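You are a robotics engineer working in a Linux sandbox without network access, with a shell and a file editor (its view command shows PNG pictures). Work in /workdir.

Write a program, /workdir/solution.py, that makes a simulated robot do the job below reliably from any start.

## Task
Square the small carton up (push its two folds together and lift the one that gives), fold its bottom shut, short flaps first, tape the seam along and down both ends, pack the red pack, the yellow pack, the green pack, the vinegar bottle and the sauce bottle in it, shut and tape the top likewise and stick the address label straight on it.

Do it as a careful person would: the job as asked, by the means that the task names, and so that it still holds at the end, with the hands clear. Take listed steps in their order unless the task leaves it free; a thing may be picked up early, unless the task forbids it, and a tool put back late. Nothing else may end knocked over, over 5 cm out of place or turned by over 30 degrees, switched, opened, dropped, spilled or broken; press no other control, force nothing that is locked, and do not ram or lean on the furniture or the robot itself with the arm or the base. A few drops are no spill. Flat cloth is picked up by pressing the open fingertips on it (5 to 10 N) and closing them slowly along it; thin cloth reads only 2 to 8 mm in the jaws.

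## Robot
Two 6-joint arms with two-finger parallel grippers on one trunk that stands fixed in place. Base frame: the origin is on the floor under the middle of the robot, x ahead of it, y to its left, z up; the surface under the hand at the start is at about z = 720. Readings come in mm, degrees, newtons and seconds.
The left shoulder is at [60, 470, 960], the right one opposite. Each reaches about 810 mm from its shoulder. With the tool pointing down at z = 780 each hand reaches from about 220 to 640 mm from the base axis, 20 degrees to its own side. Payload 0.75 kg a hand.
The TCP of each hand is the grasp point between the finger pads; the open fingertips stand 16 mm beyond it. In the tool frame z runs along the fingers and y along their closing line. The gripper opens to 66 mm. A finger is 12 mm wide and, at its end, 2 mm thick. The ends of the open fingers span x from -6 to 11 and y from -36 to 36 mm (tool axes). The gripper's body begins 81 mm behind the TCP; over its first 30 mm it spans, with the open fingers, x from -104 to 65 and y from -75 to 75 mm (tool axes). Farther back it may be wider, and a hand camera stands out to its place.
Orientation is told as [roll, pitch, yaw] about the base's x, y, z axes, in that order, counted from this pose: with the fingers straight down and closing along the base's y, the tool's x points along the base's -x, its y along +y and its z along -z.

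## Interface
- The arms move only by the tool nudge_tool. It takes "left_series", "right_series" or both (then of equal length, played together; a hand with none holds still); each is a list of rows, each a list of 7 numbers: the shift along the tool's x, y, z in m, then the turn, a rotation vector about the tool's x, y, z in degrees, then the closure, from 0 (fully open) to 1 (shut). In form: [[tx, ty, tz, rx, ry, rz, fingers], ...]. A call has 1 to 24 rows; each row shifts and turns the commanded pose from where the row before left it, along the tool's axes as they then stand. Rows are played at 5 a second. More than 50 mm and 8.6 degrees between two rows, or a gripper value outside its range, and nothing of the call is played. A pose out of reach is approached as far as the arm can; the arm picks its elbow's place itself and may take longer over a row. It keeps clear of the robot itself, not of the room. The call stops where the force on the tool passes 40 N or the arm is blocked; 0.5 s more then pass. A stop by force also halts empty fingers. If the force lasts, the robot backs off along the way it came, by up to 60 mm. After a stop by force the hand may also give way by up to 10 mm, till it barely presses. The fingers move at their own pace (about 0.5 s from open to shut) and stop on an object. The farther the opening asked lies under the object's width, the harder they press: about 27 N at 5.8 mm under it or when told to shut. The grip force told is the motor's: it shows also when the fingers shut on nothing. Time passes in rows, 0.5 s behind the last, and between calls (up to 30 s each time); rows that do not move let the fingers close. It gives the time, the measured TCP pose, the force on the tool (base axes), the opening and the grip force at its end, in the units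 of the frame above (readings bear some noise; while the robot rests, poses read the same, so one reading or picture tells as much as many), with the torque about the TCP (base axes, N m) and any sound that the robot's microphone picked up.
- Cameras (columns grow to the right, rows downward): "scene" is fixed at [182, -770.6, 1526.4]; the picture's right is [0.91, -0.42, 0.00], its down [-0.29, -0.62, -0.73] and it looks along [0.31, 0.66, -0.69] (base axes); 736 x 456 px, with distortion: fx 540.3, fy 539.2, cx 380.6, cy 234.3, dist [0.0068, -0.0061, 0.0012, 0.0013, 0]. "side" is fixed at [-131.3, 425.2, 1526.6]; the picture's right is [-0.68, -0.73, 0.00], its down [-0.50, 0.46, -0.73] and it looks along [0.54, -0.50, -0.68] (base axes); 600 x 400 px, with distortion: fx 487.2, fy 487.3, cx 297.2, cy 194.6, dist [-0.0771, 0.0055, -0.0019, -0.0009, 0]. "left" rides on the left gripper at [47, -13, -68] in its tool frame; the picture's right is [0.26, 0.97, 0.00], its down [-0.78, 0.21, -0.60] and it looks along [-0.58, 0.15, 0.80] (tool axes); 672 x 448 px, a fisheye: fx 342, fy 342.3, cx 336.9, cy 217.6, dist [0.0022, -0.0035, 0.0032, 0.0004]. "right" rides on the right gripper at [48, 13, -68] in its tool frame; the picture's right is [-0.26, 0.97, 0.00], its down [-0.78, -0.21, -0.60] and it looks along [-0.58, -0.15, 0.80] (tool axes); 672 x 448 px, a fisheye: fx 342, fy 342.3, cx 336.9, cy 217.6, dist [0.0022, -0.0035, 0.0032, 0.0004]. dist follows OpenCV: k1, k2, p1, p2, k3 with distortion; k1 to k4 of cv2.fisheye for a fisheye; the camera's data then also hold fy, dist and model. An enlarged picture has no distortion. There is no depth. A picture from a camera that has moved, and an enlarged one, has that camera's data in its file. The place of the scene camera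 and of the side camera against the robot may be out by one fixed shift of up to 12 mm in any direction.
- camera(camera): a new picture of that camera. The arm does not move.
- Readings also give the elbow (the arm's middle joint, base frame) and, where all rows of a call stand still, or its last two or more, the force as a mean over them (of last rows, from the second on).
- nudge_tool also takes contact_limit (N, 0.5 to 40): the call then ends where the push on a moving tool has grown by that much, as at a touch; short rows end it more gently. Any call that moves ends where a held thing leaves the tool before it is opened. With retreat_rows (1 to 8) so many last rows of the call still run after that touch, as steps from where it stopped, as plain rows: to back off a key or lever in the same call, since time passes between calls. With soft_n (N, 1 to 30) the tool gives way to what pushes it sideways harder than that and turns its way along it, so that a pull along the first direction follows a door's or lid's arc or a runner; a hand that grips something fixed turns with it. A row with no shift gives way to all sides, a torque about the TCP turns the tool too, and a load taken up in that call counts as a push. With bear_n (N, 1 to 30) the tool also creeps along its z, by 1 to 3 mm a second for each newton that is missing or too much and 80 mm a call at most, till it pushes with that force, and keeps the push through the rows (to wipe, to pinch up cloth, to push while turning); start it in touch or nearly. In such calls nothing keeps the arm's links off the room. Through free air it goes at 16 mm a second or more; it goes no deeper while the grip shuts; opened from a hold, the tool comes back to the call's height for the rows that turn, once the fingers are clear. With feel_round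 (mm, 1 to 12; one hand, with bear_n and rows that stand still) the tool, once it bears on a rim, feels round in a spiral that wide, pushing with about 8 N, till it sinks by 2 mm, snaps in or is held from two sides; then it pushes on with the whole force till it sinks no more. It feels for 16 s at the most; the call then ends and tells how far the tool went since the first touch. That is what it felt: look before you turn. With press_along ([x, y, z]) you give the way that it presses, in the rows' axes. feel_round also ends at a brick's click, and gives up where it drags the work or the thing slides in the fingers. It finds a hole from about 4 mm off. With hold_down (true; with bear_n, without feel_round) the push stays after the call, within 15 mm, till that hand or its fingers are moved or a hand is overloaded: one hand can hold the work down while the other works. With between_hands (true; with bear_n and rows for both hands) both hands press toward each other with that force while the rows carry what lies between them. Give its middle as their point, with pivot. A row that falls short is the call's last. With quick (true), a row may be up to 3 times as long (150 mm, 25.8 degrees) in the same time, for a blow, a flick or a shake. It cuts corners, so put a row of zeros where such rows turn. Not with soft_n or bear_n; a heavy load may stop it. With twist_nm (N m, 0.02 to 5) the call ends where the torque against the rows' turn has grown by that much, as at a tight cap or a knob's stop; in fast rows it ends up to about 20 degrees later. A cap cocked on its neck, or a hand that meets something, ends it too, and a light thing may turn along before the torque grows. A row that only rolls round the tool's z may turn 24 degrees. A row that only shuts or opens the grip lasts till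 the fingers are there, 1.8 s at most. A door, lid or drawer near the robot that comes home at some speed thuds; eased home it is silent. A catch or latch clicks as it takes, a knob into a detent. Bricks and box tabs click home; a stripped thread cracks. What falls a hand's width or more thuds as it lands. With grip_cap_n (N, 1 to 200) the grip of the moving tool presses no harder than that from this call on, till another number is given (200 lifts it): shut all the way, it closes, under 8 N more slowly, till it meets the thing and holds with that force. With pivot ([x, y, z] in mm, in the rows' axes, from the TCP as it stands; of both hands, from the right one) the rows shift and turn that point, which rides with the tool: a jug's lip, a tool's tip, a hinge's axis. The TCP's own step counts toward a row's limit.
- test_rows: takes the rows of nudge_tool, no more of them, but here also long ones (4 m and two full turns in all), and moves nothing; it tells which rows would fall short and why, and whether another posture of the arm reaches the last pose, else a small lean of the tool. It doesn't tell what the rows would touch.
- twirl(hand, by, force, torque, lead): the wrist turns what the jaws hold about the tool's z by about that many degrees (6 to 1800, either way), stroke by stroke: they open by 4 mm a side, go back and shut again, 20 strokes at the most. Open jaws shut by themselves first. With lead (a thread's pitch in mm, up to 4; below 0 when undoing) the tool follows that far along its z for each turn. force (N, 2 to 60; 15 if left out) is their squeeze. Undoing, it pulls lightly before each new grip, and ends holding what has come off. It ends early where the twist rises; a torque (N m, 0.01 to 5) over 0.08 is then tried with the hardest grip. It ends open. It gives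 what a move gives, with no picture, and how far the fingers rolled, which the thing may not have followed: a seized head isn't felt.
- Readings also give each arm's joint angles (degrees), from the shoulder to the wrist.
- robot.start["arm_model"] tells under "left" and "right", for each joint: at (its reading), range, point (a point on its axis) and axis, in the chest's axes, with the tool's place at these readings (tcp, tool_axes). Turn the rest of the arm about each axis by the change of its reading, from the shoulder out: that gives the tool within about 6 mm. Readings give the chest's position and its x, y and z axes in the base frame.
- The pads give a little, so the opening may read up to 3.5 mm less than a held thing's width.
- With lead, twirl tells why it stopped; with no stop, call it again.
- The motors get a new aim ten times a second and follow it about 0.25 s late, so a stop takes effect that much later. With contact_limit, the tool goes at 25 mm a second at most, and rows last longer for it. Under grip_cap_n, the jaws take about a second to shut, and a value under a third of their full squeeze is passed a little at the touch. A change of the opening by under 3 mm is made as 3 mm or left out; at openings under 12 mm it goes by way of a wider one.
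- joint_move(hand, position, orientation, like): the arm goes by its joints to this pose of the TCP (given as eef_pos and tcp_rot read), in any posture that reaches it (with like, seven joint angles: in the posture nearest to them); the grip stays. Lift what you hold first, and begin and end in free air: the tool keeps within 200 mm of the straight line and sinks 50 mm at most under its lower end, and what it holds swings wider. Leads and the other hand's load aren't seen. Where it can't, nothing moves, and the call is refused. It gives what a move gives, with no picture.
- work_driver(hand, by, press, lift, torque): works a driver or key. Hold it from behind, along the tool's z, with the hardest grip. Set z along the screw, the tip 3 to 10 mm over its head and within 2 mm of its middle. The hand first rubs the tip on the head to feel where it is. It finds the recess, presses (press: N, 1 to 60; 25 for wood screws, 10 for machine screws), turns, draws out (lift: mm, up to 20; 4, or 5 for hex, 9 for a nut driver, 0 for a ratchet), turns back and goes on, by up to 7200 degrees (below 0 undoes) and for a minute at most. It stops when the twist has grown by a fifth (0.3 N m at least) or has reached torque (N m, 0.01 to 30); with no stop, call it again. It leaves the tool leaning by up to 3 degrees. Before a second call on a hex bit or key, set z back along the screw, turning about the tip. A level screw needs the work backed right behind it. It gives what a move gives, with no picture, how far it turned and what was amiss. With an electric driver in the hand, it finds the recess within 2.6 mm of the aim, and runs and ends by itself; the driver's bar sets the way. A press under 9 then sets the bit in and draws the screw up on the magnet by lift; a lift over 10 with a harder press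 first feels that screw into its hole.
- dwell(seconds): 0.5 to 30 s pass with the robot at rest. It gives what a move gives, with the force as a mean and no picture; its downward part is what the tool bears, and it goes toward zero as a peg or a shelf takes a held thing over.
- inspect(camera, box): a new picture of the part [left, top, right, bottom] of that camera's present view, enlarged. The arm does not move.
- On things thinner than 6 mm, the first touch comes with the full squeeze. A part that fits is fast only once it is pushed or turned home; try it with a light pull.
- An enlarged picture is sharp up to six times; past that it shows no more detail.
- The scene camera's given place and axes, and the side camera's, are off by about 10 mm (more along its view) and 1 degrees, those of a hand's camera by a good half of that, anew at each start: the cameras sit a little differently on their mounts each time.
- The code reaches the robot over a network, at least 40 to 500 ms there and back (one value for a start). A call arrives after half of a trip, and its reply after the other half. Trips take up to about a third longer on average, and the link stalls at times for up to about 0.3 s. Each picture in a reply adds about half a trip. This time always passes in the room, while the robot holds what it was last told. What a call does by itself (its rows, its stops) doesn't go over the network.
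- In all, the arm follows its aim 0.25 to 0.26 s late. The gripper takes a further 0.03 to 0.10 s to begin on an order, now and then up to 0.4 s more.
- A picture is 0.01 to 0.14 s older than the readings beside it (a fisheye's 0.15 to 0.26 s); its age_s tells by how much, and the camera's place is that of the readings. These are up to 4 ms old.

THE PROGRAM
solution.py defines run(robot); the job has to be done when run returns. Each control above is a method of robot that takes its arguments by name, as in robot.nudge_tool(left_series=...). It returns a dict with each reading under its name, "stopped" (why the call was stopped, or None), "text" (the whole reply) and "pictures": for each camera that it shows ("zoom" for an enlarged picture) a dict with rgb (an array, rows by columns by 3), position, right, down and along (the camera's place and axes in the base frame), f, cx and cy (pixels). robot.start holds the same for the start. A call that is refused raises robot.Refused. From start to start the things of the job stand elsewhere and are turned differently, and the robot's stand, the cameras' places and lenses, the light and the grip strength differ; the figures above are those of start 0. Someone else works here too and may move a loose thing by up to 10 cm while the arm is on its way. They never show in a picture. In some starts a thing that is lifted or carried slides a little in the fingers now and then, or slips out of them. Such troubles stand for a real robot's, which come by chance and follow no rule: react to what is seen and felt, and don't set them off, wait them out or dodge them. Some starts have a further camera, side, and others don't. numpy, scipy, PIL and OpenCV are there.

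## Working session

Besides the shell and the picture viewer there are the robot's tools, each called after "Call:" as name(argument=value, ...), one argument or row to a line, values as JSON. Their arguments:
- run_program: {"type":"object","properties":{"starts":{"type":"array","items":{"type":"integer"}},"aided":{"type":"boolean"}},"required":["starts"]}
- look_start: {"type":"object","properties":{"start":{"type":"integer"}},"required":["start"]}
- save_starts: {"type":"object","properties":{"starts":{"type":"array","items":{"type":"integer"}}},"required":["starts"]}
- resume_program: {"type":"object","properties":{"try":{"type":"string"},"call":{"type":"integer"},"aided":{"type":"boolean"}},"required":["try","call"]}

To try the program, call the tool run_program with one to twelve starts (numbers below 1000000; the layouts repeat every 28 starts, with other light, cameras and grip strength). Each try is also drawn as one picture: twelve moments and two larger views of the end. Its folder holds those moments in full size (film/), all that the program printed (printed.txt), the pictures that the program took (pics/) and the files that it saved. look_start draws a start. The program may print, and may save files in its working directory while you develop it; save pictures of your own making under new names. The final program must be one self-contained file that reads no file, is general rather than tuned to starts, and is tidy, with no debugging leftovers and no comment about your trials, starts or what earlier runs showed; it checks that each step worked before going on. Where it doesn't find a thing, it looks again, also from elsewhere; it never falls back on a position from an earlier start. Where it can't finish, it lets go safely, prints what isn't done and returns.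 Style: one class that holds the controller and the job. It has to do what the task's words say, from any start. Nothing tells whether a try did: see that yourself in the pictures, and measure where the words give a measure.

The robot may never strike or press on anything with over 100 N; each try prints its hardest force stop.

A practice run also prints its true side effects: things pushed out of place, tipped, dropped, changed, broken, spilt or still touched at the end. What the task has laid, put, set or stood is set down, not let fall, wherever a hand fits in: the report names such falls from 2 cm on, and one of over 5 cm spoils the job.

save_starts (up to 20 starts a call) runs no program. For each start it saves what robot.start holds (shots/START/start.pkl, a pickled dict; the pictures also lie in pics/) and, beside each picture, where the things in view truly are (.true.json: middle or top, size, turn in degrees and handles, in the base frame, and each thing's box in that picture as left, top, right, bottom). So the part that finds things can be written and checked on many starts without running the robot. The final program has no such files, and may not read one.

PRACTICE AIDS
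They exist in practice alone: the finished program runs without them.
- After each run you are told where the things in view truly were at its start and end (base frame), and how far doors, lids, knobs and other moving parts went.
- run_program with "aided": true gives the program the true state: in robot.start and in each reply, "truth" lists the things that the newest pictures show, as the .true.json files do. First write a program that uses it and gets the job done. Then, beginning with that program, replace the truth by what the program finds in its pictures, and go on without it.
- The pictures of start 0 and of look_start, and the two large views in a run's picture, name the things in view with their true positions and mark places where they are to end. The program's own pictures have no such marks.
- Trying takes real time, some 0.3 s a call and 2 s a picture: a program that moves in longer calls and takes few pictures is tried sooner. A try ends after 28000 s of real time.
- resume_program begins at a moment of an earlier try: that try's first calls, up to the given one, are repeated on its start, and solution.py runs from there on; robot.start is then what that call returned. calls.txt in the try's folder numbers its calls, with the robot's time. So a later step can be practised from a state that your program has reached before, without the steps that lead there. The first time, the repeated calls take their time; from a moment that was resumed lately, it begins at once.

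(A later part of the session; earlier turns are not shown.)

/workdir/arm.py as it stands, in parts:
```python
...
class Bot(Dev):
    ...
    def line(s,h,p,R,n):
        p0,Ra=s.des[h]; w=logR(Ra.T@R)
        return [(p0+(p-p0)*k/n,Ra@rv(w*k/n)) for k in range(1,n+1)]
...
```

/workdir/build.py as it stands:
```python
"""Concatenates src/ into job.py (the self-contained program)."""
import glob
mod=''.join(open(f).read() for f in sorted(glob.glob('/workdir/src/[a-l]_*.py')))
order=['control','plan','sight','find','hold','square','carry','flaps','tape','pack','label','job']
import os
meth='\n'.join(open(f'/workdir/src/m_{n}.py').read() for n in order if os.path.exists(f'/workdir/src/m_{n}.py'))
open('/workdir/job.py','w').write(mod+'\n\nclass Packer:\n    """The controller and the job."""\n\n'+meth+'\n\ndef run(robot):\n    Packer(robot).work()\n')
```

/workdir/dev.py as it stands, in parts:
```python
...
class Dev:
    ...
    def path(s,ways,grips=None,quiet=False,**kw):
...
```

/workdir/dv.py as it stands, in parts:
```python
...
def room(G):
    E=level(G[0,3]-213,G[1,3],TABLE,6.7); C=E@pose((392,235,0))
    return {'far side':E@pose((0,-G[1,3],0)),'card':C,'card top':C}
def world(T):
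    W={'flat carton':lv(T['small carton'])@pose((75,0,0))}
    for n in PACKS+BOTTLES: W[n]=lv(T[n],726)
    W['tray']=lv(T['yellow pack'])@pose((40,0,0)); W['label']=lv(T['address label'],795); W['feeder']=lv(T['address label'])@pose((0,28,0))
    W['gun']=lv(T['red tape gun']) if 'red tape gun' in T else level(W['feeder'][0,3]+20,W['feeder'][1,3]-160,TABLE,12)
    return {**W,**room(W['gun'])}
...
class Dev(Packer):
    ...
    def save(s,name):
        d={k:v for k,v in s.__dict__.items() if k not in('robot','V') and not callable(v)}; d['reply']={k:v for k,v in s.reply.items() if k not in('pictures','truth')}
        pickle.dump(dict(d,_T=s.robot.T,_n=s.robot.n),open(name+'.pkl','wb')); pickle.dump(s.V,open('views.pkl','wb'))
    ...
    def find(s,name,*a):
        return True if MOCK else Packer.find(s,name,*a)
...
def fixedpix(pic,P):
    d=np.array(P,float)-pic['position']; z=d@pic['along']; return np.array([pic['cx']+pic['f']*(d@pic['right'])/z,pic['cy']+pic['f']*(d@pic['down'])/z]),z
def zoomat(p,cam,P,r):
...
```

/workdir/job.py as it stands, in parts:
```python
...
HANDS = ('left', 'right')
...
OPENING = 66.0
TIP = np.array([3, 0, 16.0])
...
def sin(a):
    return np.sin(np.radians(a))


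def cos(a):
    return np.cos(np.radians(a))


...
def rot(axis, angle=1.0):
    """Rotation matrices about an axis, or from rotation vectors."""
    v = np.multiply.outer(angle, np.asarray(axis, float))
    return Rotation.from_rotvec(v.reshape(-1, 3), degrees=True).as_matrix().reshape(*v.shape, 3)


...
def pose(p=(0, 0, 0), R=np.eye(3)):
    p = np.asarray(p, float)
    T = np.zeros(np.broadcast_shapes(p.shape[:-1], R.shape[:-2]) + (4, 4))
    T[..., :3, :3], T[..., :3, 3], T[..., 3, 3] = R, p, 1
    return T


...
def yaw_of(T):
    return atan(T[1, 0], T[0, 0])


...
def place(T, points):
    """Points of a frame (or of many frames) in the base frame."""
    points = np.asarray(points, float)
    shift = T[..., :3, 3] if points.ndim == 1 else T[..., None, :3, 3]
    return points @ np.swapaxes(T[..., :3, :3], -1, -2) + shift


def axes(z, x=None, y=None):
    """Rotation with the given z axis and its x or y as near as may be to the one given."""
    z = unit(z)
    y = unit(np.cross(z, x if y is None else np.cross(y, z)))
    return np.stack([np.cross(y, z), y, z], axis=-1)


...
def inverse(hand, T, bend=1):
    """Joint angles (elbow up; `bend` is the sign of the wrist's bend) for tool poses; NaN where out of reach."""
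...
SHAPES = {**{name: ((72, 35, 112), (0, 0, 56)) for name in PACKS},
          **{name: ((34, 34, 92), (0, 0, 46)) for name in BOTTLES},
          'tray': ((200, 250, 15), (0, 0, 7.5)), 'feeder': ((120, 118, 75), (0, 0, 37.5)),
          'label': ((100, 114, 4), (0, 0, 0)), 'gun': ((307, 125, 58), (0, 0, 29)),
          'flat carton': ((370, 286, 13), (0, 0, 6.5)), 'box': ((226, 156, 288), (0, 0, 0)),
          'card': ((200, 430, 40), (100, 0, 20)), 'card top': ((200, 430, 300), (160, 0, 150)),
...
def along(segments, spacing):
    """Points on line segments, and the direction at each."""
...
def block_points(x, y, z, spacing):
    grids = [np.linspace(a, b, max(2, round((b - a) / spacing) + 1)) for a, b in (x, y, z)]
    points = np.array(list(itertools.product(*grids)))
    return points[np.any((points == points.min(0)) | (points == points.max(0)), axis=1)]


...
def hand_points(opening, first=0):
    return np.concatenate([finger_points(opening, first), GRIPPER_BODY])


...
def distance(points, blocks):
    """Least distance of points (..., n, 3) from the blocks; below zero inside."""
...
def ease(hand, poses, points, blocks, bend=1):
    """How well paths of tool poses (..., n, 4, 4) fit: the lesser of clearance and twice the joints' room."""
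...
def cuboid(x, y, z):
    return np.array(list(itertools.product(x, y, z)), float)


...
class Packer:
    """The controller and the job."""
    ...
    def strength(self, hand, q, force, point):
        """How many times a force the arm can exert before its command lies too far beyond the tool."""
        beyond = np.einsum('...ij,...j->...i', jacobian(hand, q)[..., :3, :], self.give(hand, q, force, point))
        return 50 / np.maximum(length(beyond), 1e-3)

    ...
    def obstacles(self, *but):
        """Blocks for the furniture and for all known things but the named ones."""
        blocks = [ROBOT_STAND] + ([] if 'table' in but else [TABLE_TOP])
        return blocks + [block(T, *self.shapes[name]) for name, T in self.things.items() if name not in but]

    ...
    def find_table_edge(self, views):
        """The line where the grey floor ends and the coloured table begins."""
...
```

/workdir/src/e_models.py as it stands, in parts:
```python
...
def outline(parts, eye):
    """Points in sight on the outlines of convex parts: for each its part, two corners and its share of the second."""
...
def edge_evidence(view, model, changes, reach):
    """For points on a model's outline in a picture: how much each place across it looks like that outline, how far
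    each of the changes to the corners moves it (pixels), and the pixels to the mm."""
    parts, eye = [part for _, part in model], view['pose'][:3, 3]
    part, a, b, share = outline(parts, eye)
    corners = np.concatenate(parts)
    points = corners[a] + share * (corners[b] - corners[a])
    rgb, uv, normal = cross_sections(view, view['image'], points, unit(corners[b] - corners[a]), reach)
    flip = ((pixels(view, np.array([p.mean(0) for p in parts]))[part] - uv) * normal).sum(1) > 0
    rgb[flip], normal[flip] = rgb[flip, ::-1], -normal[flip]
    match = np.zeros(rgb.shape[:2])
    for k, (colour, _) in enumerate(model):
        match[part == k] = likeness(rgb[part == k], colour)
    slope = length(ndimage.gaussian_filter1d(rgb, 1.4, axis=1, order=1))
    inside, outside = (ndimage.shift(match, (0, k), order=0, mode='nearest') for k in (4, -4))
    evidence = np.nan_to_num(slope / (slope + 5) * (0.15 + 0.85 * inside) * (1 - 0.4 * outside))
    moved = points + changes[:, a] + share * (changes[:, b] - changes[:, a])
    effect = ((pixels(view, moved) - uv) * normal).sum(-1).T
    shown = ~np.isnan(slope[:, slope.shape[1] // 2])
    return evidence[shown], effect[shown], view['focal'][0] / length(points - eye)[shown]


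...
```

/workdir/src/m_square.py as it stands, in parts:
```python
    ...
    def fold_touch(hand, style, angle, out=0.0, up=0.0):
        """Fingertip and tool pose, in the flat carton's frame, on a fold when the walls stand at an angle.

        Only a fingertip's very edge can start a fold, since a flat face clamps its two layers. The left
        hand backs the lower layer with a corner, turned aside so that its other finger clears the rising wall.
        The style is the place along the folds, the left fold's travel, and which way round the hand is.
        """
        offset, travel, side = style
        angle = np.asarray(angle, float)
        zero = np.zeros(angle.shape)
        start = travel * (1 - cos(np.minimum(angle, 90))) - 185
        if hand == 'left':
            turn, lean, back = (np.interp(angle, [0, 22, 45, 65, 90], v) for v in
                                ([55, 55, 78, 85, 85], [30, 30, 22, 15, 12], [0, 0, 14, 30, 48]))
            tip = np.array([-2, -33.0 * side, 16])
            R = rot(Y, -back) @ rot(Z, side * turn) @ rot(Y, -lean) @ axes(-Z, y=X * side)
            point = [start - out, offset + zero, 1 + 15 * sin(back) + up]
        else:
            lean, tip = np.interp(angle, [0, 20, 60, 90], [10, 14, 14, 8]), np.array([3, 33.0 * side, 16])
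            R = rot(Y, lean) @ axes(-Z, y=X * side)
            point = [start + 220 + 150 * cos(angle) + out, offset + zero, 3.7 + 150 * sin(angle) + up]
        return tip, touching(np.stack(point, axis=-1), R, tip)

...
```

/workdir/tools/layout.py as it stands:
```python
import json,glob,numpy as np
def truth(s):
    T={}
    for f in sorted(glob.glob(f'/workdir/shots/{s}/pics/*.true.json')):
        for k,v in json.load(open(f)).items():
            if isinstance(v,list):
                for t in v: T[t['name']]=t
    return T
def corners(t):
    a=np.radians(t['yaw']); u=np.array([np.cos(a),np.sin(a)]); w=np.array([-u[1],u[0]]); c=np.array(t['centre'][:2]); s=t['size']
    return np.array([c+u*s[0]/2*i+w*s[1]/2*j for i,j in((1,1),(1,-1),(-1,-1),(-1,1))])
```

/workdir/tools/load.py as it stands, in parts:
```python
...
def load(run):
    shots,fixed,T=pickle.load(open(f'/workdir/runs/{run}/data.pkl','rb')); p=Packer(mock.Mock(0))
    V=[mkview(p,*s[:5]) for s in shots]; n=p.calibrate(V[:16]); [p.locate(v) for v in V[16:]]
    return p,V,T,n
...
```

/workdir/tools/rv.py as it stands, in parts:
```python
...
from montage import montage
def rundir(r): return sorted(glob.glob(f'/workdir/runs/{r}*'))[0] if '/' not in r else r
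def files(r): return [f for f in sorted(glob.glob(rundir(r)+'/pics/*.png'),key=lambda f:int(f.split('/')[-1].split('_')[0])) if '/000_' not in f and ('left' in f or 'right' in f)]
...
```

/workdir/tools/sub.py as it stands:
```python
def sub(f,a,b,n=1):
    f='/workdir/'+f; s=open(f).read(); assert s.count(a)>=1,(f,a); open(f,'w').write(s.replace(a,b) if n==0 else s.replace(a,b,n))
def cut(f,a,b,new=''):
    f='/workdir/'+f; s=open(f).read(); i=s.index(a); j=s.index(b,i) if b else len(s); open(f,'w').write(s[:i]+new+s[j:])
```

```bash
cd /workdir; cat tools/mockall.sh tools/mocksum.py; sed -n 1,30p tools/plans.py | cut -c1-220; python3 - <<'E'
import sys,glob; sys.path.insert(0,'/workdir'); sys.path.insert(0,'/workdir/tools')
from dv import *
import layout
for f in sorted(glob.glob('runs/09[3-9]_*/s1.pkl')+glob.glob('runs/1*/s1.pkl')):
    d=pickle.load(open(f,'rb')); T=d['things']; s=int(f.split('start')[1].split('/')[0]); W=world(layout.truth(s))
    def sh(A): return f"({A[0,3]:.0f},{A[1,3]:.0f},{yaw_of(A):.0f})"
    print(f[5:-7],*[f"{n} {sh(T[n]) if n in T else None}/{sh(W[n])}" for n in('far side','card','gun')])
E
```

```text
#!/bin/bash
cd /workdir; mkdir -p /tmp/ml; export OMP_NUM_THREADS=1 OPENBLAS_NUM_THREADS=1
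echo $@ | tr ' ' '\n' | xargs -P2 -I{} sh -c 'python3 mock.py {} > /tmp/ml/{}.txt 2>&1'
import sys,re
for k in sys.argv[1:]:
    L=open(f'/tmp/ml/{k}.txt').read().split('\n'); o=[]
    for l in L:
        if l.startswith('station ['): o.append('S'+re.sub(r'[\s.]+',' ',l[8:]))
        if l.startswith('carry'): m=re.match(r'carry \[.*?\] (\S+) (\S+)',l); o.append(f'c{m[1]}:{m[2]}')
        if l.startswith('plan'): o.append(l)
        if l.startswith(('GIVEN','Trace','Trouble','While')) or 'Error' in l or 'at call' in l: o.append(l[:110])
        if l.startswith('== end'): o.append('OK '+l.split()[-1])
    print(k,*o)
import sys; sys.path.insert(0,'/workdir'); sys.path.insert(0,'/workdir/tools')
from dv import *
import layout
def px(P,s): P=np.asarray(P); return np.stack([(650-P[...,1])*s,(760-P[...,0])*s],-1).round().astype(np.int32)
def draw(W,extra=(),s=.2,title=''):
    im=np.full((int(640*s),int(1300*s),3),255,np.uint8)
    for n,T in list(W.items())+list(extra):
        (a,b,_),_=SHAPES[n]; c={'tray':(120,120,120),'flat carton':(60,140,200),'box':(0,0,255),'gun':(0,0,120),'feeder':(0,0,0)}.get(n,(0,160,0))
        if n=='box': T=level(*T[:3,3],yaw_of(T))
        cv2.polylines(im,[px(place(T,np.array([[1,1,0],[1,-1,0],[-1,-1,0],[-1,1,0]])*[a/2,b/2,0]),s)],True,c,1,cv2.LINE_AA)
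    for y in (470,-470): cv2.circle(im,tuple(px([60,y],s).tolist()),int(510*s),(255,200,200),1,cv2.LINE_AA)
    cv2.line(im,tuple(px([175,600],s).tolist()),tuple(px([175,-600],s).tolist()),(0,0,0))
    cv2.putText(im,title,(3,12),0,.4,(0,0,0)); im[-1]=0; im[:,-1]=0
    return im
def sheet(ims,cols,out):
    ims=ims+[ims[0]*0]*(-len(ims)%cols); cv2.imwrite(out,np.vstack([np.hstack(ims[i:i+cols]) for i in range(0,len(ims),cols)]))
if __name__=='__main__':
    sheet([draw(world(layout.truth(k)),title=str(k),s=.24) for k in range(28)],4,'/workdir/view/m.png')
093_start0 far side (264,0,6)/(229,-4,7) card (702,-340,6)/(657,-287,7) gun (549,-573,12)/(508,-566,12)
093_start12 far side (206,0,7)/(230,-4,7) card (653,-382,7)/(664,-338,7) gun (505,-618,12)/(515,-617,12)
093_start3 far side (218,0,6)/(231,-4,7) card (648,-288,6)/(656,-258,7) gun (497,-522,12)/(507,-538,12)
093_start7 far side (216,0,7)/(229,-4,7) card (637,-251,2)/(652,-243,7) gun (497,-539,14)/(503,-523,12)
100_start0 far side (264,0,6)/(229,-4,7) card (702,-340,6)/(657,-287,7) gun (550,-573,12)/(508,-566,12)
100_start12 far side (206,0,7)/(230,-4,7) card (652,-382,7)/(664,-338,7) gun (504,-617,12)/(515,-617,12)
100_start2 far side (268,0,6)/(327,-4,7) card (701,-296,4)/(749,-234,7) gun (523,-544,13)/(600,-513,12)
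100_start5 far side (176,0,6)/(109,-4,7) card (605,-275,7)/(533,-253,7) gun (456,-518,13)/(385,-532,12)
100_start7 far side (216,0,7)/(229,-4,7) card (636,-250,2)/(652,-243,7) gun (497,-539,13)/(503,-523,12)
100_start8 far side (158,0,6)/(149,-4,7) card (595,-385,5)/(584,-346,7) gun (436,-633,17)/(435,-625,12)
```

```bash
cd /workdir; python3 - <<'E'
import sys; sys.path.insert(0,'tools')
from sub import *
sub('src/e_models.py',"""    part, a, b, share = outline(parts, eye)
""","""    part, a, b, share = outline(parts, eye)
    if not len(part):
        return np.zeros((0, 4 * reach + 1)), np.zeros((0, len(changes))), np.zeros(0)
""")
E
python3 build.py; cat > tools/rooms.py <<'E'
import sys,glob; sys.path.insert(0,'/workdir'); sys.path.insert(0,'/workdir/tools')
from dv import *
import layout
out={}
for s in range(28):
    st=pickle.load(open(f'/workdir/shots/{s}/start.pkl','rb')); V=[]
    for c,pic in st['pictures'].items():
        v={'rgb':pic['rgb'],'model':pic['model'],'dist':np.array(pic['dist']),'focal':np.array([pic['f'],pic['fy']]),'centre':np.array([pic['cx'],pic['cy']]),'pose':pose(pic['position'],axes(pic['along'],x=np.array(pic['right']))),'image':pic['rgb'].astype(np.float32)}
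        if c in('scene','side'): V.append(v)
    p=Packer.__new__(Packer); p.things={}; p.shapes=dict(SHAPES); p.find_table_edge(V); W=world(layout.truth(s))
    E=p.things['far side']; G=W['gun']
    ok=p.find('gun',V[:1],(E[0,3]+285,W['feeder'][1,3]-160),(60,60)); ok2=p.find('card',V[:1],place(E,(400,-270,0))[:2],(60,200))
    sh=lambda A:f"({A[0,3]:.0f},{A[1,3]:.0f},{yaw_of(A):.0f})"
    print(s,*[f"{n} {sh(p.things[n]) if n in p.things else None}" for n in('far side','card','gun')],'gun guess',sh(G),'red tape gun' in layout.truth(s)); out[s]=p.things
pickle.dump(out,open('/workdir/rooms_raw.pkl','wb'))
E
python3 tools/rooms.py
```

```text
0 far side (238,0,7) card None gun None gun guess (508,-566,12) False
1 far side (202,0,6) card (661,-305,-1) gun (478,-460,12) gun guess (507,-488,12) False
2 far side (274,0,7) card (763,-107,-20) gun None gun guess (600,-513,12) False
3 far side (224,0,6) card (713,-293,31) gun (502,-555,13) gun guess (507,-538,12) False
4 far side (204,0,6) card (700,-241,-14) gun (484,-503,16) gun guess (480,-525,12) False
5 far side (180,0,6) card (641,-220,8) gun (463,-523,13) gun guess (385,-532,12) False
6 far side (230,0,6) card (670,-282,6) gun (518,-524,12) gun guess (606,-536,12) False
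7 far side (192,0,7) card (630,-248,1) gun (486,-537,14) gun guess (503,-523,12) False
8 far side (258,0,-0) card (718,-405,-20) gun None gun guess (435,-625,12) False
9 far side (218,0,6) card (718,-353,27) gun (494,-483,9) gun guess (505,-470,12) False
10 far side (234,0,7) card (665,-246,6) gun None gun guess (531,-516,12) False
11 far side (270,0,7) card (754,-331,7) gun (592,-595,12) gun guess (502,-530,12) False
12 far side (186,0,6) card (666,-389,6) gun None gun guess (515,-617,12) False
13 far side (230,0,7) card (705,-358,6) gun (496,-487,12) gun guess (490,-485,12) False
14 far side (200,0,7) card (691,-237,23) gun None gun guess (505,-475,12) False
15 far side (218,0,6) card (698,-79,-10) gun None gun guess (508,-532,12) False
16 far side (322,0,6) card (758,-229,6) gun None gun guess (649,-480,12) False
17 far side (280,0,8) card (709,-227,7) gun None gun guess (499,-478,12) False
18 far side (260,0,7) card (698,-326,1) gun (546,-581,-20) gun guess (519,-576,12) False
19 far side (180,0,6) card (675,-231,16) gun None gun guess (492,-522,12) False
20 far side (222,0,7) card (663,-278,7) gun None gun guess (433,-534,12) False
21 far side (256,0,6) card (718,-385,7) gun (522,-626,8) gun guess (539,-634,12) False
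22 far side (260,0,6) card (762,-251,-12) gun None gun guess (567,-634,12) False
23 far side (234,0,0) card (714,-401,6) gun (555,-636,16) gun guess (501,-634,12) False
24 far side (210,0,7) card (654,-248,9) gun (502,-492,14) gun guess (507,-488,12) False
25 far side (222,0,7) card (711,-341,17) gun (488,-478,16) gun guess (488,-432,12) False
26 far side (208,0,8) card (661,-396,6) gun (507,-615,12) gun guess (537,-627,12) False
27 far side (304,0,7) card (754,-273,7) gun (589,-503,-21) gun guess (575,-532,12) False
```

```bash
cd /workdir; cat > tools/st.py <<'E'
import sys; sys.path.insert(0,'/workdir'); sys.path.insert(0,'/workdir/tools')
from dv import *
def load(f):
    p=Packer.__new__(Packer); p.__dict__.update(pickle.load(open(f if f.startswith('/') else '/workdir/runs/'+f+'.pkl','rb'))); return p
def px(P,s): P=np.asarray(P); return np.stack([(650-P[...,1])*s,(800-P[...,0])*s],-1).round().astype(np.int32)
def draw(p,extra=(),s=.4,title='',points=()):
    im=np.full((int(700*s),int(1350*s),3),255,np.uint8)
    for n,T in list(p.things.items())+list(extra):
        if n=='card top': continue
        (a,b,_),m=p.shapes[n]; c={'tray':(120,120,120),'flat carton':(60,140,200),'box':(0,0,255),'gun':(0,0,120),'feeder':(0,0,0)}.get(n,(0,160,0))
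        P=place(T,cuboid((-a/2,a/2),(-b/2,b/2),(-_/2,_/2))+m)
        cv2.polylines(im,[cv2.convexHull(px(P,s))],True,c,1,cv2.LINE_AA)
    for P in points:
        for q in px(P,s).reshape(-1,2): cv2.circle(im,tuple(q.tolist()),1,(200,0,200))
    cv2.line(im,*[tuple(x) for x in px(place(p.things['far side'],[(0,-700,0),(0,700,0)]),s).tolist()],(0,100,200))
    cv2.line(im,tuple(px([175,600],s).tolist()),tuple(px([175,-600],s).tolist()),(0,0,0))
    cv2.putText(im,title,(3,12),0,.4,(0,0,0)); im[-1]=0; im[:,-1]=0
    return im
def sheet(ims,cols,out='/workdir/view/m.png'):
    ims=ims+[ims[0]*0]*(-len(ims)%cols); cv2.imwrite(out,np.vstack([np.hstack(ims[i:i+cols]) for i in range(0,len(ims),cols)]))
E
python3 - <<'E'
import sys; sys.path.insert(0,'/workdir/tools')
from st import *
import layout
ims=[]
for k in range(28):
    p=load('100_start8/s1'); p.things=world(layout.truth(k))
    if k in(0,2,5,7,8,12): p=load(f'100_start{k}/s1')
    ims.append(draw(p,title=str(k),s=.24))
sheet(ims,4)
E
```

```text
(no output)
```

View /workdir/view/m.png

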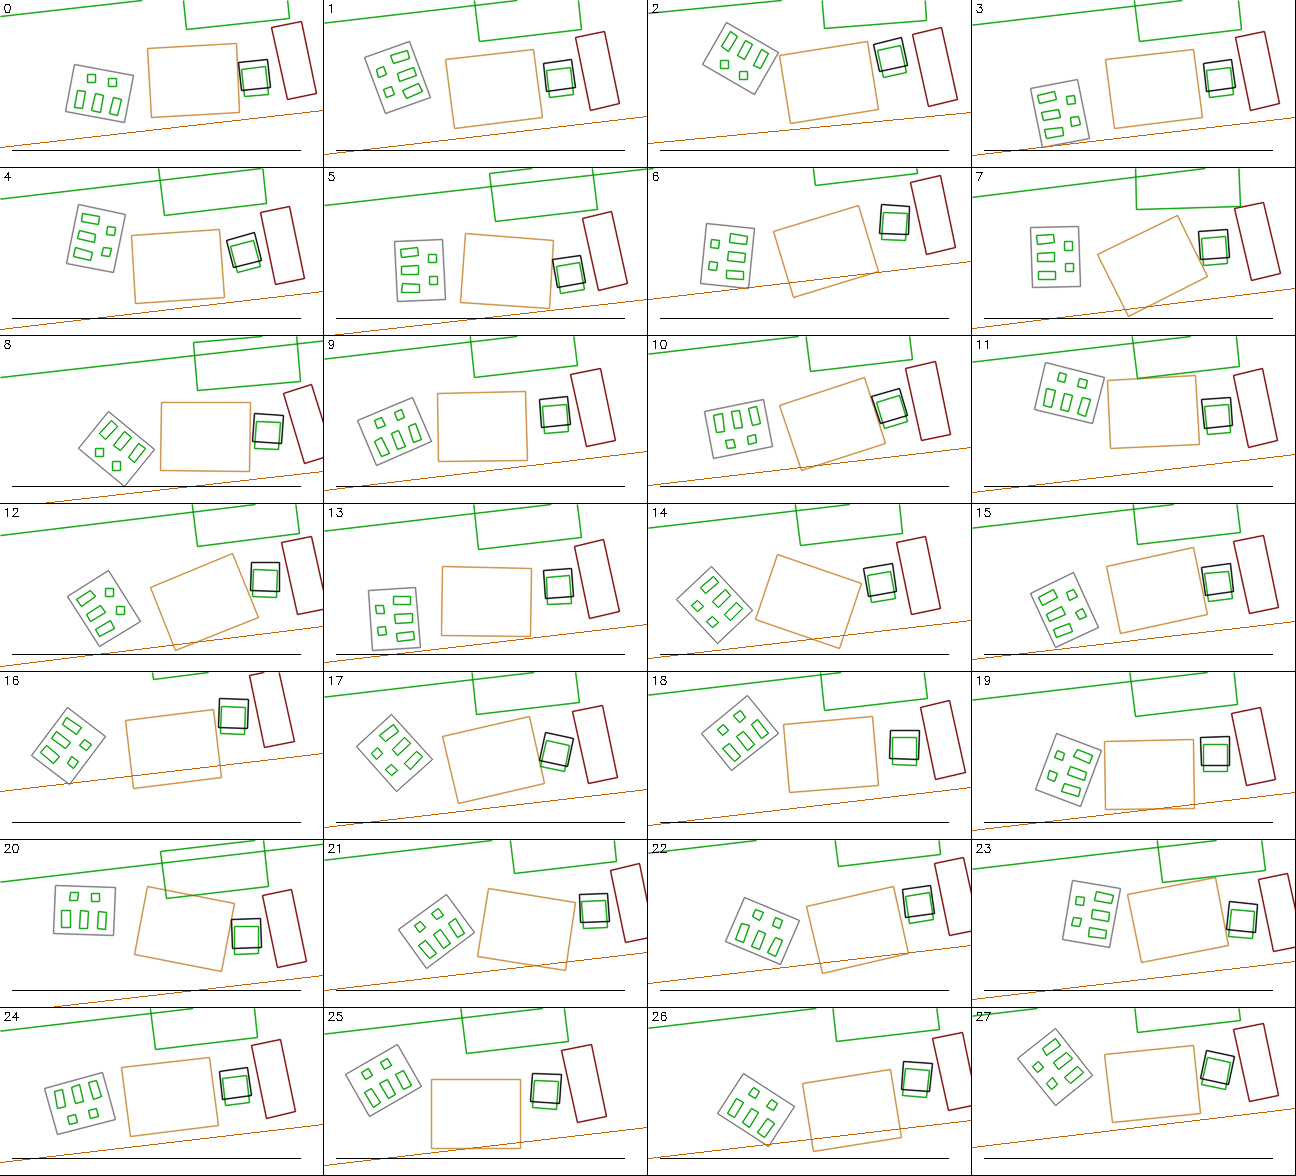

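```bash
cd /workdir; python3 - <<'E'
import sys; sys.path.insert(0,'tools')
from sub import *
sub('src/m_square.py',"""        start = travel * (1 - cos(np.minimum(angle, 90))) - 185
""","""        start = travel * np.interp(angle, [46, 60, 74, 90], [0, 0.27, 0.63, 1]) - 185
""")
sub('src/m_square.py',"1 + 15 * sin(back) + up]","1 + 15 * sin(back) + np.interp(angle, [34, 46], [0, 2]) + up]")
E
python3 build.py; cat > /tmp/t.py <<'E'
import sys; sys.path.insert(0,'/workdir/tools')
from st import *
self=load('100_start8/s1'); force=20
flat, blocks = self.things['flat carton'], self.obstacles('flat carton', 'table')
moves = np.array(list(itertools.product(range(-100, 101, 10), range(-140, 141, 10), range(-40, 41, 5))))
places = flat @ pose(moves * [1, 1, 0], rot(Z, moves[:, 2]))
rim = block_points((-185, 185), (-143, 143), (5, 6), 20)
free=distance(place(places, rim), blocks); ok=free>4; print(ok.sum())
lab,n=ndimage.label(ok.reshape(21,29,17),np.ones((3,3,3))); print(n,lab[10,14,8]); lab=lab.ravel()
angles=np.array([2, 2, 22, 45, 65, 90, 135]); res=[]
w=np.flatnonzero(ok)
for travel,offset in itertools.product((150,110,75,30),(0,-25,25,-45,45)):
    r=[distance(place(places[w], along([[(travel - 295, ww, 106) for ww in (-143, 143)]], 20)[0]), blocks)]
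    for hand in HANDS:
        paths = [self.fold_touch(hand, (offset, travel, side), angles, up=80 * np.eye(7)[0])[1] for side in (1, -1)]
        r.append(ease(hand, places[w, None, None] @ paths, hand_points(OPENING, 8), blocks).max(1))
        q = np.nan_to_num(inverse(hand, places[w] @ paths[0][1]))
        r.append(20 + 4 * (self.strength(hand, q, places[w, :3, 0], TIP) - force))
    r=np.array(r); k=r.min(0).argmax(); print(travel,offset,moves[w[k]],r[:,k],round(free[w[k]]),lab[w[k]])
E
time python3 /tmp/t.py
```

```text
133
2 2
150 0 [-30  30   5] [82.6  1.2  9.4  1.9 40.2] 5 2
150 -25 [-30   0  20] [33.6 -0.3 73.   1.9 40. ] 6 2
150 25 [-30  30  10] [82.1  2.5 14.6  6.  20.5] 6 2
150 -45 [  0 -40   5] [ 23.1  -0.3  34.1  -0.1 145. ] 10 2
150 45 [-30  10  10] [62.1  2.9 14.8  9.3 20.3] 9 2
110 0 [-30  40   5] [43.1  5.9  7.6  1.9 35.2] 5 2
110 -25 [-10 -20 -10] [ 47.4  -1.3  -0.9  16.2 155.1] 5 2
110 25 [-30  30  10] [47.3  5.2 14.6  6.  20.5] 6 2
110 -45 [  0 -40   5] [ 19.8  -0.3  34.1  -0.1 145. ] 10 2
110 45 [-30  20  10] [44.7  5.6 12.7  9.9 16.7] 5 2
75 0 [-30  40   5] [ 8.3  2.4  7.6  1.9 35.2] 5 2
75 -25 [ 0  0 -5] [ 25.9  -2.1   1.3  -0.1 117.2] 9 2
75 25 [-20  30  10] [22.4  1.4 14.4  1.9 21.4] 7 2
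75 -45 [  0 -40   5] [ 16.9  -1.9  34.1  -0.1 145. ] 10 2
75 45 [-30  30  10] [14.4  3.7 10.7 10.4 13.4] 6 2
30 0 [  0 -40  -5] [ -7.9  -7.7   3.5  -0.1 135.4] 5 2
30 -25 [  0 -20   0] [ -9.5  -7.   12.6  -0.1 118.9] 11 2
30 25 [  0 -40  -5] [ -7.9  -4.3  -0.5  -6.2 107.5] 5 2
30 -45 [  0 -30  10] [ -6.4  -6.2  48.5  -4.7 109.3] 5 2
30 45 [-10  30  10] [-6.3 -2.2 10.2 -2.  14.8] 7 2
real	0m19.738s
user	0m17.174s
sys	0m2.726s
```

```bash
cd /workdir; cat > /tmp/t.py <<'E'
import sys; sys.path.insert(0,'/workdir/tools')
from st import *
force=20
def best(self,tag):
  flat, blocks = self.things['flat carton'], self.obstacles('flat carton', 'table')
  moves = np.array(list(itertools.product(range(-100, 101, 10), range(-80, 81, 20), range(-24, 25, 6))))
  places = flat @ pose(moves * [1, 1, 0], rot(Z, moves[:, 2]))
  rim = block_points((-185, 185), (-143, 143), (5, 6), 20)
  free=distance(place(places, rim), blocks); ok=free>4
  angles=np.array([2, 2, 2,22, 45, 65, 90, 135]); res=[]
  w=np.flatnonzero(ok)
  for travel,offset in itertools.product((150,110),(0,-25,25,-45,45)):
    r=[distance(place(places[w], along([[(travel - 295, ww, 106) for ww in (-143, 143)]], 20)[0]), blocks)]
    for hand in HANDS:
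        paths = [self.fold_touch(hand, (offset, travel, side), angles, out=8*(np.arange(8)<2), up=80 * np.eye(8)[0])[1] for side in (1, -1)]
        r.append(ease(hand, places[w, None, None] @ paths, hand_points(OPENING, 8), blocks).max(1))
        q = np.nan_to_num(inverse(hand, places[w] @ paths[0][1]))
        r.append(20 + 4 * (self.strength(hand, q, places[w, :3, 0], TIP) - force))
    r=np.array(r); k=r.min(0).argmax(); res.append((r[:,k].min(),travel,offset,moves[w[k]],r[:,k],round(free[w[k]])))
  print(tag,*max(res,key=lambda x:x[0])[1:])
p=load('100_start8/s1'); best(p,'as is')
for n in ('green pack','yellow pack'): del p.things[n]; best(p,'no '+n)
for d in((0,30,0),(0,40,0),(-25,25,0),(-35,10,0)):
  p=load('100_start8/s1')
  for n in PACKS+BOTTLES+('tray',): p.things[n]=pose(d)@p.things[n]
  best(p,d)
import layout
for k in (0,2,5,7,12): best(load(f'100_start{k}/s1'),k)
for k in (3,9,10,11,14,18,19,20,23,24,25): p.things=world(layout.truth(k)); del p.things['card'],p.things['card top']; best(p,k)
E
time python3 /tmp/t.py
```

```text
as is 110 45 [-30  20  12] [46.5  3.9 17.7  5.1 14.3] 10
no green pack 150 45 [-30  20  12] [68.   5.  17.7  5.1 14.3] 10
no yellow pack 150 45 [-30  20  12] [68.   7.6 17.7  5.1 14.3] 10
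(0, 30, 0) 110 45 [-50   0   6] [50.3 11.  10.1 15.6 29.2] 13
(0, 40, 0) 150 -45 [  0 -40   0] [ 35.3  15.7  21.3  15.1 174. ] 11
(-25, 25, 0) 110 45 [-40  20  12] [60.  19.9 17.8 14.9 13.5] 9
(-35, 10, 0) 110 45 [-40  20  12] [52.9 18.1 17.8 14.9 13.5] 9
0 150 -45 [-10 -80   0] [70.2 24.2 22.9 26.2 90.7] 17
2 150 -45 [-50 -60   0] [61.3 46.1 45.7 50.5 47.9] 11
5 150 25 [-10  60  12] [105.7  10.3  10.4  16.4  10.5] 5
7 150 -45 [-30 -20 -24] [49.4 44.2 35.7 34.7 89. ] 31
12 110 -45 [-10 -40 -18] [ 31.3  29.   30.2  30.1 136.5] 8
3 150 -45 [-10 -80  -6] [ 42.2  33.   31.6  29.4 111.1] 27
9 150 -45 [ 50 -60   0] [54.9 34.3 38.6 36.2 81.6] 6
10 150 -45 [-30 -60 -12] [45.6 27.2 38.5 38.5 83.5] 11
11 150 -45 [-40 -80  -6] [87.2 17.9 16.  34.  72.6] 11
14 150 -45 [ 50 -20  24] [40.5 39.2 48.6 37.2 74.7] 18
18 150 -45 [-50 -60   6] [59.4 46.1 48.8 45.3 43.7] 18
19 150 -45 [ 30 -20   6] [29.4 26.2 44.6 26.1 95.2] 6
20 150 -45 [-70 -80  18] [42.  38.9 58.6 32.4 57.5] 7
23 110 -45 [-30 -80  -6] [61.7 21.1 25.  17.3 93.3] 35
24 150 -45 [ 20 -80   0] [31.7 28.5 48.5 37.7 81.8] 11
25 150 -45 [-40   0   0] [52.2 49.6 73.2 51.6 52.1] 6
real	5m4.619s
user	4m58.261s
sys	0m6.347s
```

```bash
cd /workdir; grep -v '^      ' runs/100_start7/log.txt | sed -n '/== 4/,$p' | grep -v '^station\|^carry\|saw box' | cut -c1-130; grep '^      ' runs/100_start7/log.txt | tail -23 | cut -c1-140 | awk 'NR<=5||NR==10||NR==11||NR==15||NR==23'; grep 'down r' runs/100_start7/log.txt | cut -c1-60
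```

```text
== 4 taping the bottom call 209 t 324 cpu 55
   saw gun [214] 0.26 at [ 499 -537  720] 13 moved [2.5 1.4 0.8] 0.0 err [2.  8.6 0.3] 1.3
   grip 0.22 [-1.8  0.  -3.8] [0.  1.4 0. ]
   tail [296] 3877777777777776100
   tail [297] 0967777777777783101
taped [np.float64(1.0), np.float64(1.0), np.float64(1.0)]
== 5 turning the carton upright call 297 t 459 cpu 59
== 6 packing the red pack call 352 t 563 cpu 82
red pack relay [270.  60.] -90
   saw red pack [356] 0.48 at [353 342 724] -91 moved [-2.1  1.7  0.5] -0.0 err [-7.3  6.2 -1.6] 1.0
   inhand 371 3.2
   saw red pack [386] 0.45 at [270  60 720] -90 moved [-0.4 -0.1  0.1] 0.3 err [-1.4  3.9  0.1] 1.3
   inhand 403 3.2
   packed red pack 412 0.38 [ -0.3 -15.2  -0.3] true [-48.5 -11.5  -8.1] 0
== 7 packing the yellow pack call 413 t 645 cpu 84
yellow pack relay [270.  60.] -90
   saw yellow pack [419] 0.43 at [429 345 724] -88 moved [-1.5  2.3  0.5] 0.9 err [-6.4  7.4 -1.8] 0.8
   inhand 436 3.2
   saw yellow pack [449] 0.37 at [271  59 720] -90 moved [ 1.4 -1.5 -0.2] 0.5 err [-2.6  4.5 -0.2] 0.5
   inhand 469 3.2
   packed yellow pack 480 0.29 [0.2 1.7 0.1] true [  5.2 -13.1 -11.8] 0
== 8 packing the green pack call 481 t 730 cpu 86
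green pack relay [270.  60.] -90
   saw green pack [487] 0.45 at [504 343 721] 94 moved [-1.1 -3.6  0.7] -0.4 err [-6.1  2.7 -5.2] 0.2
   inhand 503 3.2
   saw green pack [519] 0.40 at [270  59 720] -89 moved [ 0.3 -1.3  0.1] 0.8 err [-1.7  6.7  0.1] 1.8
   inhand 541 3.2
   packed green pack 552 0.21 [ 0.2 12.6 -0.1] true [ 55.5 -11.5  -9.5] 0
== 9 packing the vinegar bottle call 553 t 821 cpu 88
vinegar bottle relay [270. 120.] 0
   saw vinegar bottle [557] 0.17 at [386 222 726] 180 moved [ -1.5 -25.   -0.4] 0.0 err [ -5.7 -19.9  -0.3] 0.0
   saw vinegar bottle [560, 563] 0.28 at [388 247 726] 180 moved [ 0.1 -0.2 -0.1] 0.0 err [-4.1  4.9 -0.1] 0.0
   inhand 579 20.5
   saw vinegar bottle [595] 0.23 at [271 113 719] -90 moved [ 1.1 -6.7 -1.3] 0.0 err [-4.9 -0.7 -1.3] 0.0
   inhand 612 20.5
   packed vinegar bottle 623 0.00 [0. 0. 0.] true [-14.2  50.9 -22.1] 0
== 10 packing the sauce bottle call 624 t 916 cpu 91
sauce bottle relay [270. 120.] 0
   saw sauce bottle [628] 0.23 at [477 252 725] -150 moved [-0.5  2.   0.6] 0.0 err [-5.1  7.8 -1.5] 0.0
   inhand 641 20.8
   saw sauce bottle [657] 0.20 at [272 121 720] -90 moved [2.  0.9 0.4] 0.0 err [-3.   2.9  0.4] 0.0
   inhand 677 20.5
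   packed sauce bottle 688 0.00 [-0.  0.  0.] true [ 17.7  49.2 -24.7] 8
== 11 folding the top call 689 t 1003 cpu 93
== 12 taping the top call 769 t 1114 cpu 96
   saw gun [773] 0.28 at [ 509 -538  722] 13 moved [10.  -0.4  1.4] -0.4 err [2.  7.2 1.7] 0.9
   grip 0.21 [-1.4 -0.1 -5.5] [0.1 1.8 0. ]
   tail [850] 6977777777777766100
   tail [851] 2878888787888893101
taped [np.float64(1.0), np.float64(1.0), np.float64(1.0)]
== 13 sticking the label on call 851 t 1242 cpu 100
   saw label [854, 857] 0.43 at [ 457 -358  796] -86 moved [ 0.5 -0.4  1.2] -0.4 err [1.8 6.  0.8] 0.6
   saw label [866] 0.49 at [ 459 -358  795] -86 moved [ 1.8  0.5 -1.1] 0.1 err [ 3.6  6.5 -0.3] 0.7
== 14 drawing the hands clear call 942 t 1363 cpu 103
== end call 943 t 1366 cpu 103
      826 [-146   70   54    0    0] 0 roller [-144.4   -0.    65.9] F [-2  2 -6] w 23.0 | [422, -79, 790] -42 90
      827 [-136  116   62    0    0] 0 roller [-134.6    1.5  114.6] F [-2  2 -5] w 22.7 | [422, -79, 790] -42 90 heard: snap
      842 down r e[1.6 0.7 1.7] F[-4 -2  4] | rbf:90 rtf:90 rw:88 c[422, -79, 790] -42 90
      872 shut [ 6.  -0.2  9.2] yaw -1 tilt 4 [795.0, 814.0] r e[ 1.4 -0.1  1.2] w0.0
      878 off [  6.1 -46.3  83.2] yaw 0 tilt 39 [846.0, 912.0] r e[ 2.  -0.9 -1.1] w0.0
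      893 lay [-3.4 -2.7 19.8] yaw -1 tilt 25 [860.0, 908.0] l e[-0.8  1.6 -6.1] w65.6 r e[ 0.3 -1.2  0.5] w0.0
      894 lay [-3.5 -4.1 12.8] yaw -1 tilt 11 [860.0, 895.0] l e[-0.8  1.6 -6.1] w65.6 r e[-0.4 -2.5  0.6] w0.0
      911 free [-3.1 -9.1 -4.2] yaw -1 tilt 0 [860.0, 860.0] l e[ 0.4 -0.4  0.1] w65.6 r e[ 2.3 -0.7  0.7] w12.2
      942 done [-4.5 -9.  -4.2] yaw -1 tilt 0 [860.0, 860.0] l e[-0.3  2.3 -0.3] w65.6 r e[-0.8 -0.7 -2.9] w50.2
      288 down r e[ 3.4 -0.3 -3.6] F[-3  2 -5] | lbf:90 rw:8
      407 down r e[-0.5 -0.   0.5] F[0 1 1] | bbf:90 fbf:90 
      475 down r e[1.6 0.9 2.7] F[1 1 2] | fbf:90 ftf:1 lw:8
      547 down r e[-0.2  0.6  2.5] F[0 0 1] | bbf:90 fbf:90 
      618 down r e[-0.6  0.4 -0.2] F[0 1 2] | bbf:90 fbf:90 
      683 down r e[1.3 0.4 2.8] F[0 0 3] | bbf:90 fbf:90 ftf
      842 down r e[1.6 0.7 1.7] F[-4 -2  4] | rbf:90 rtf:90 
```

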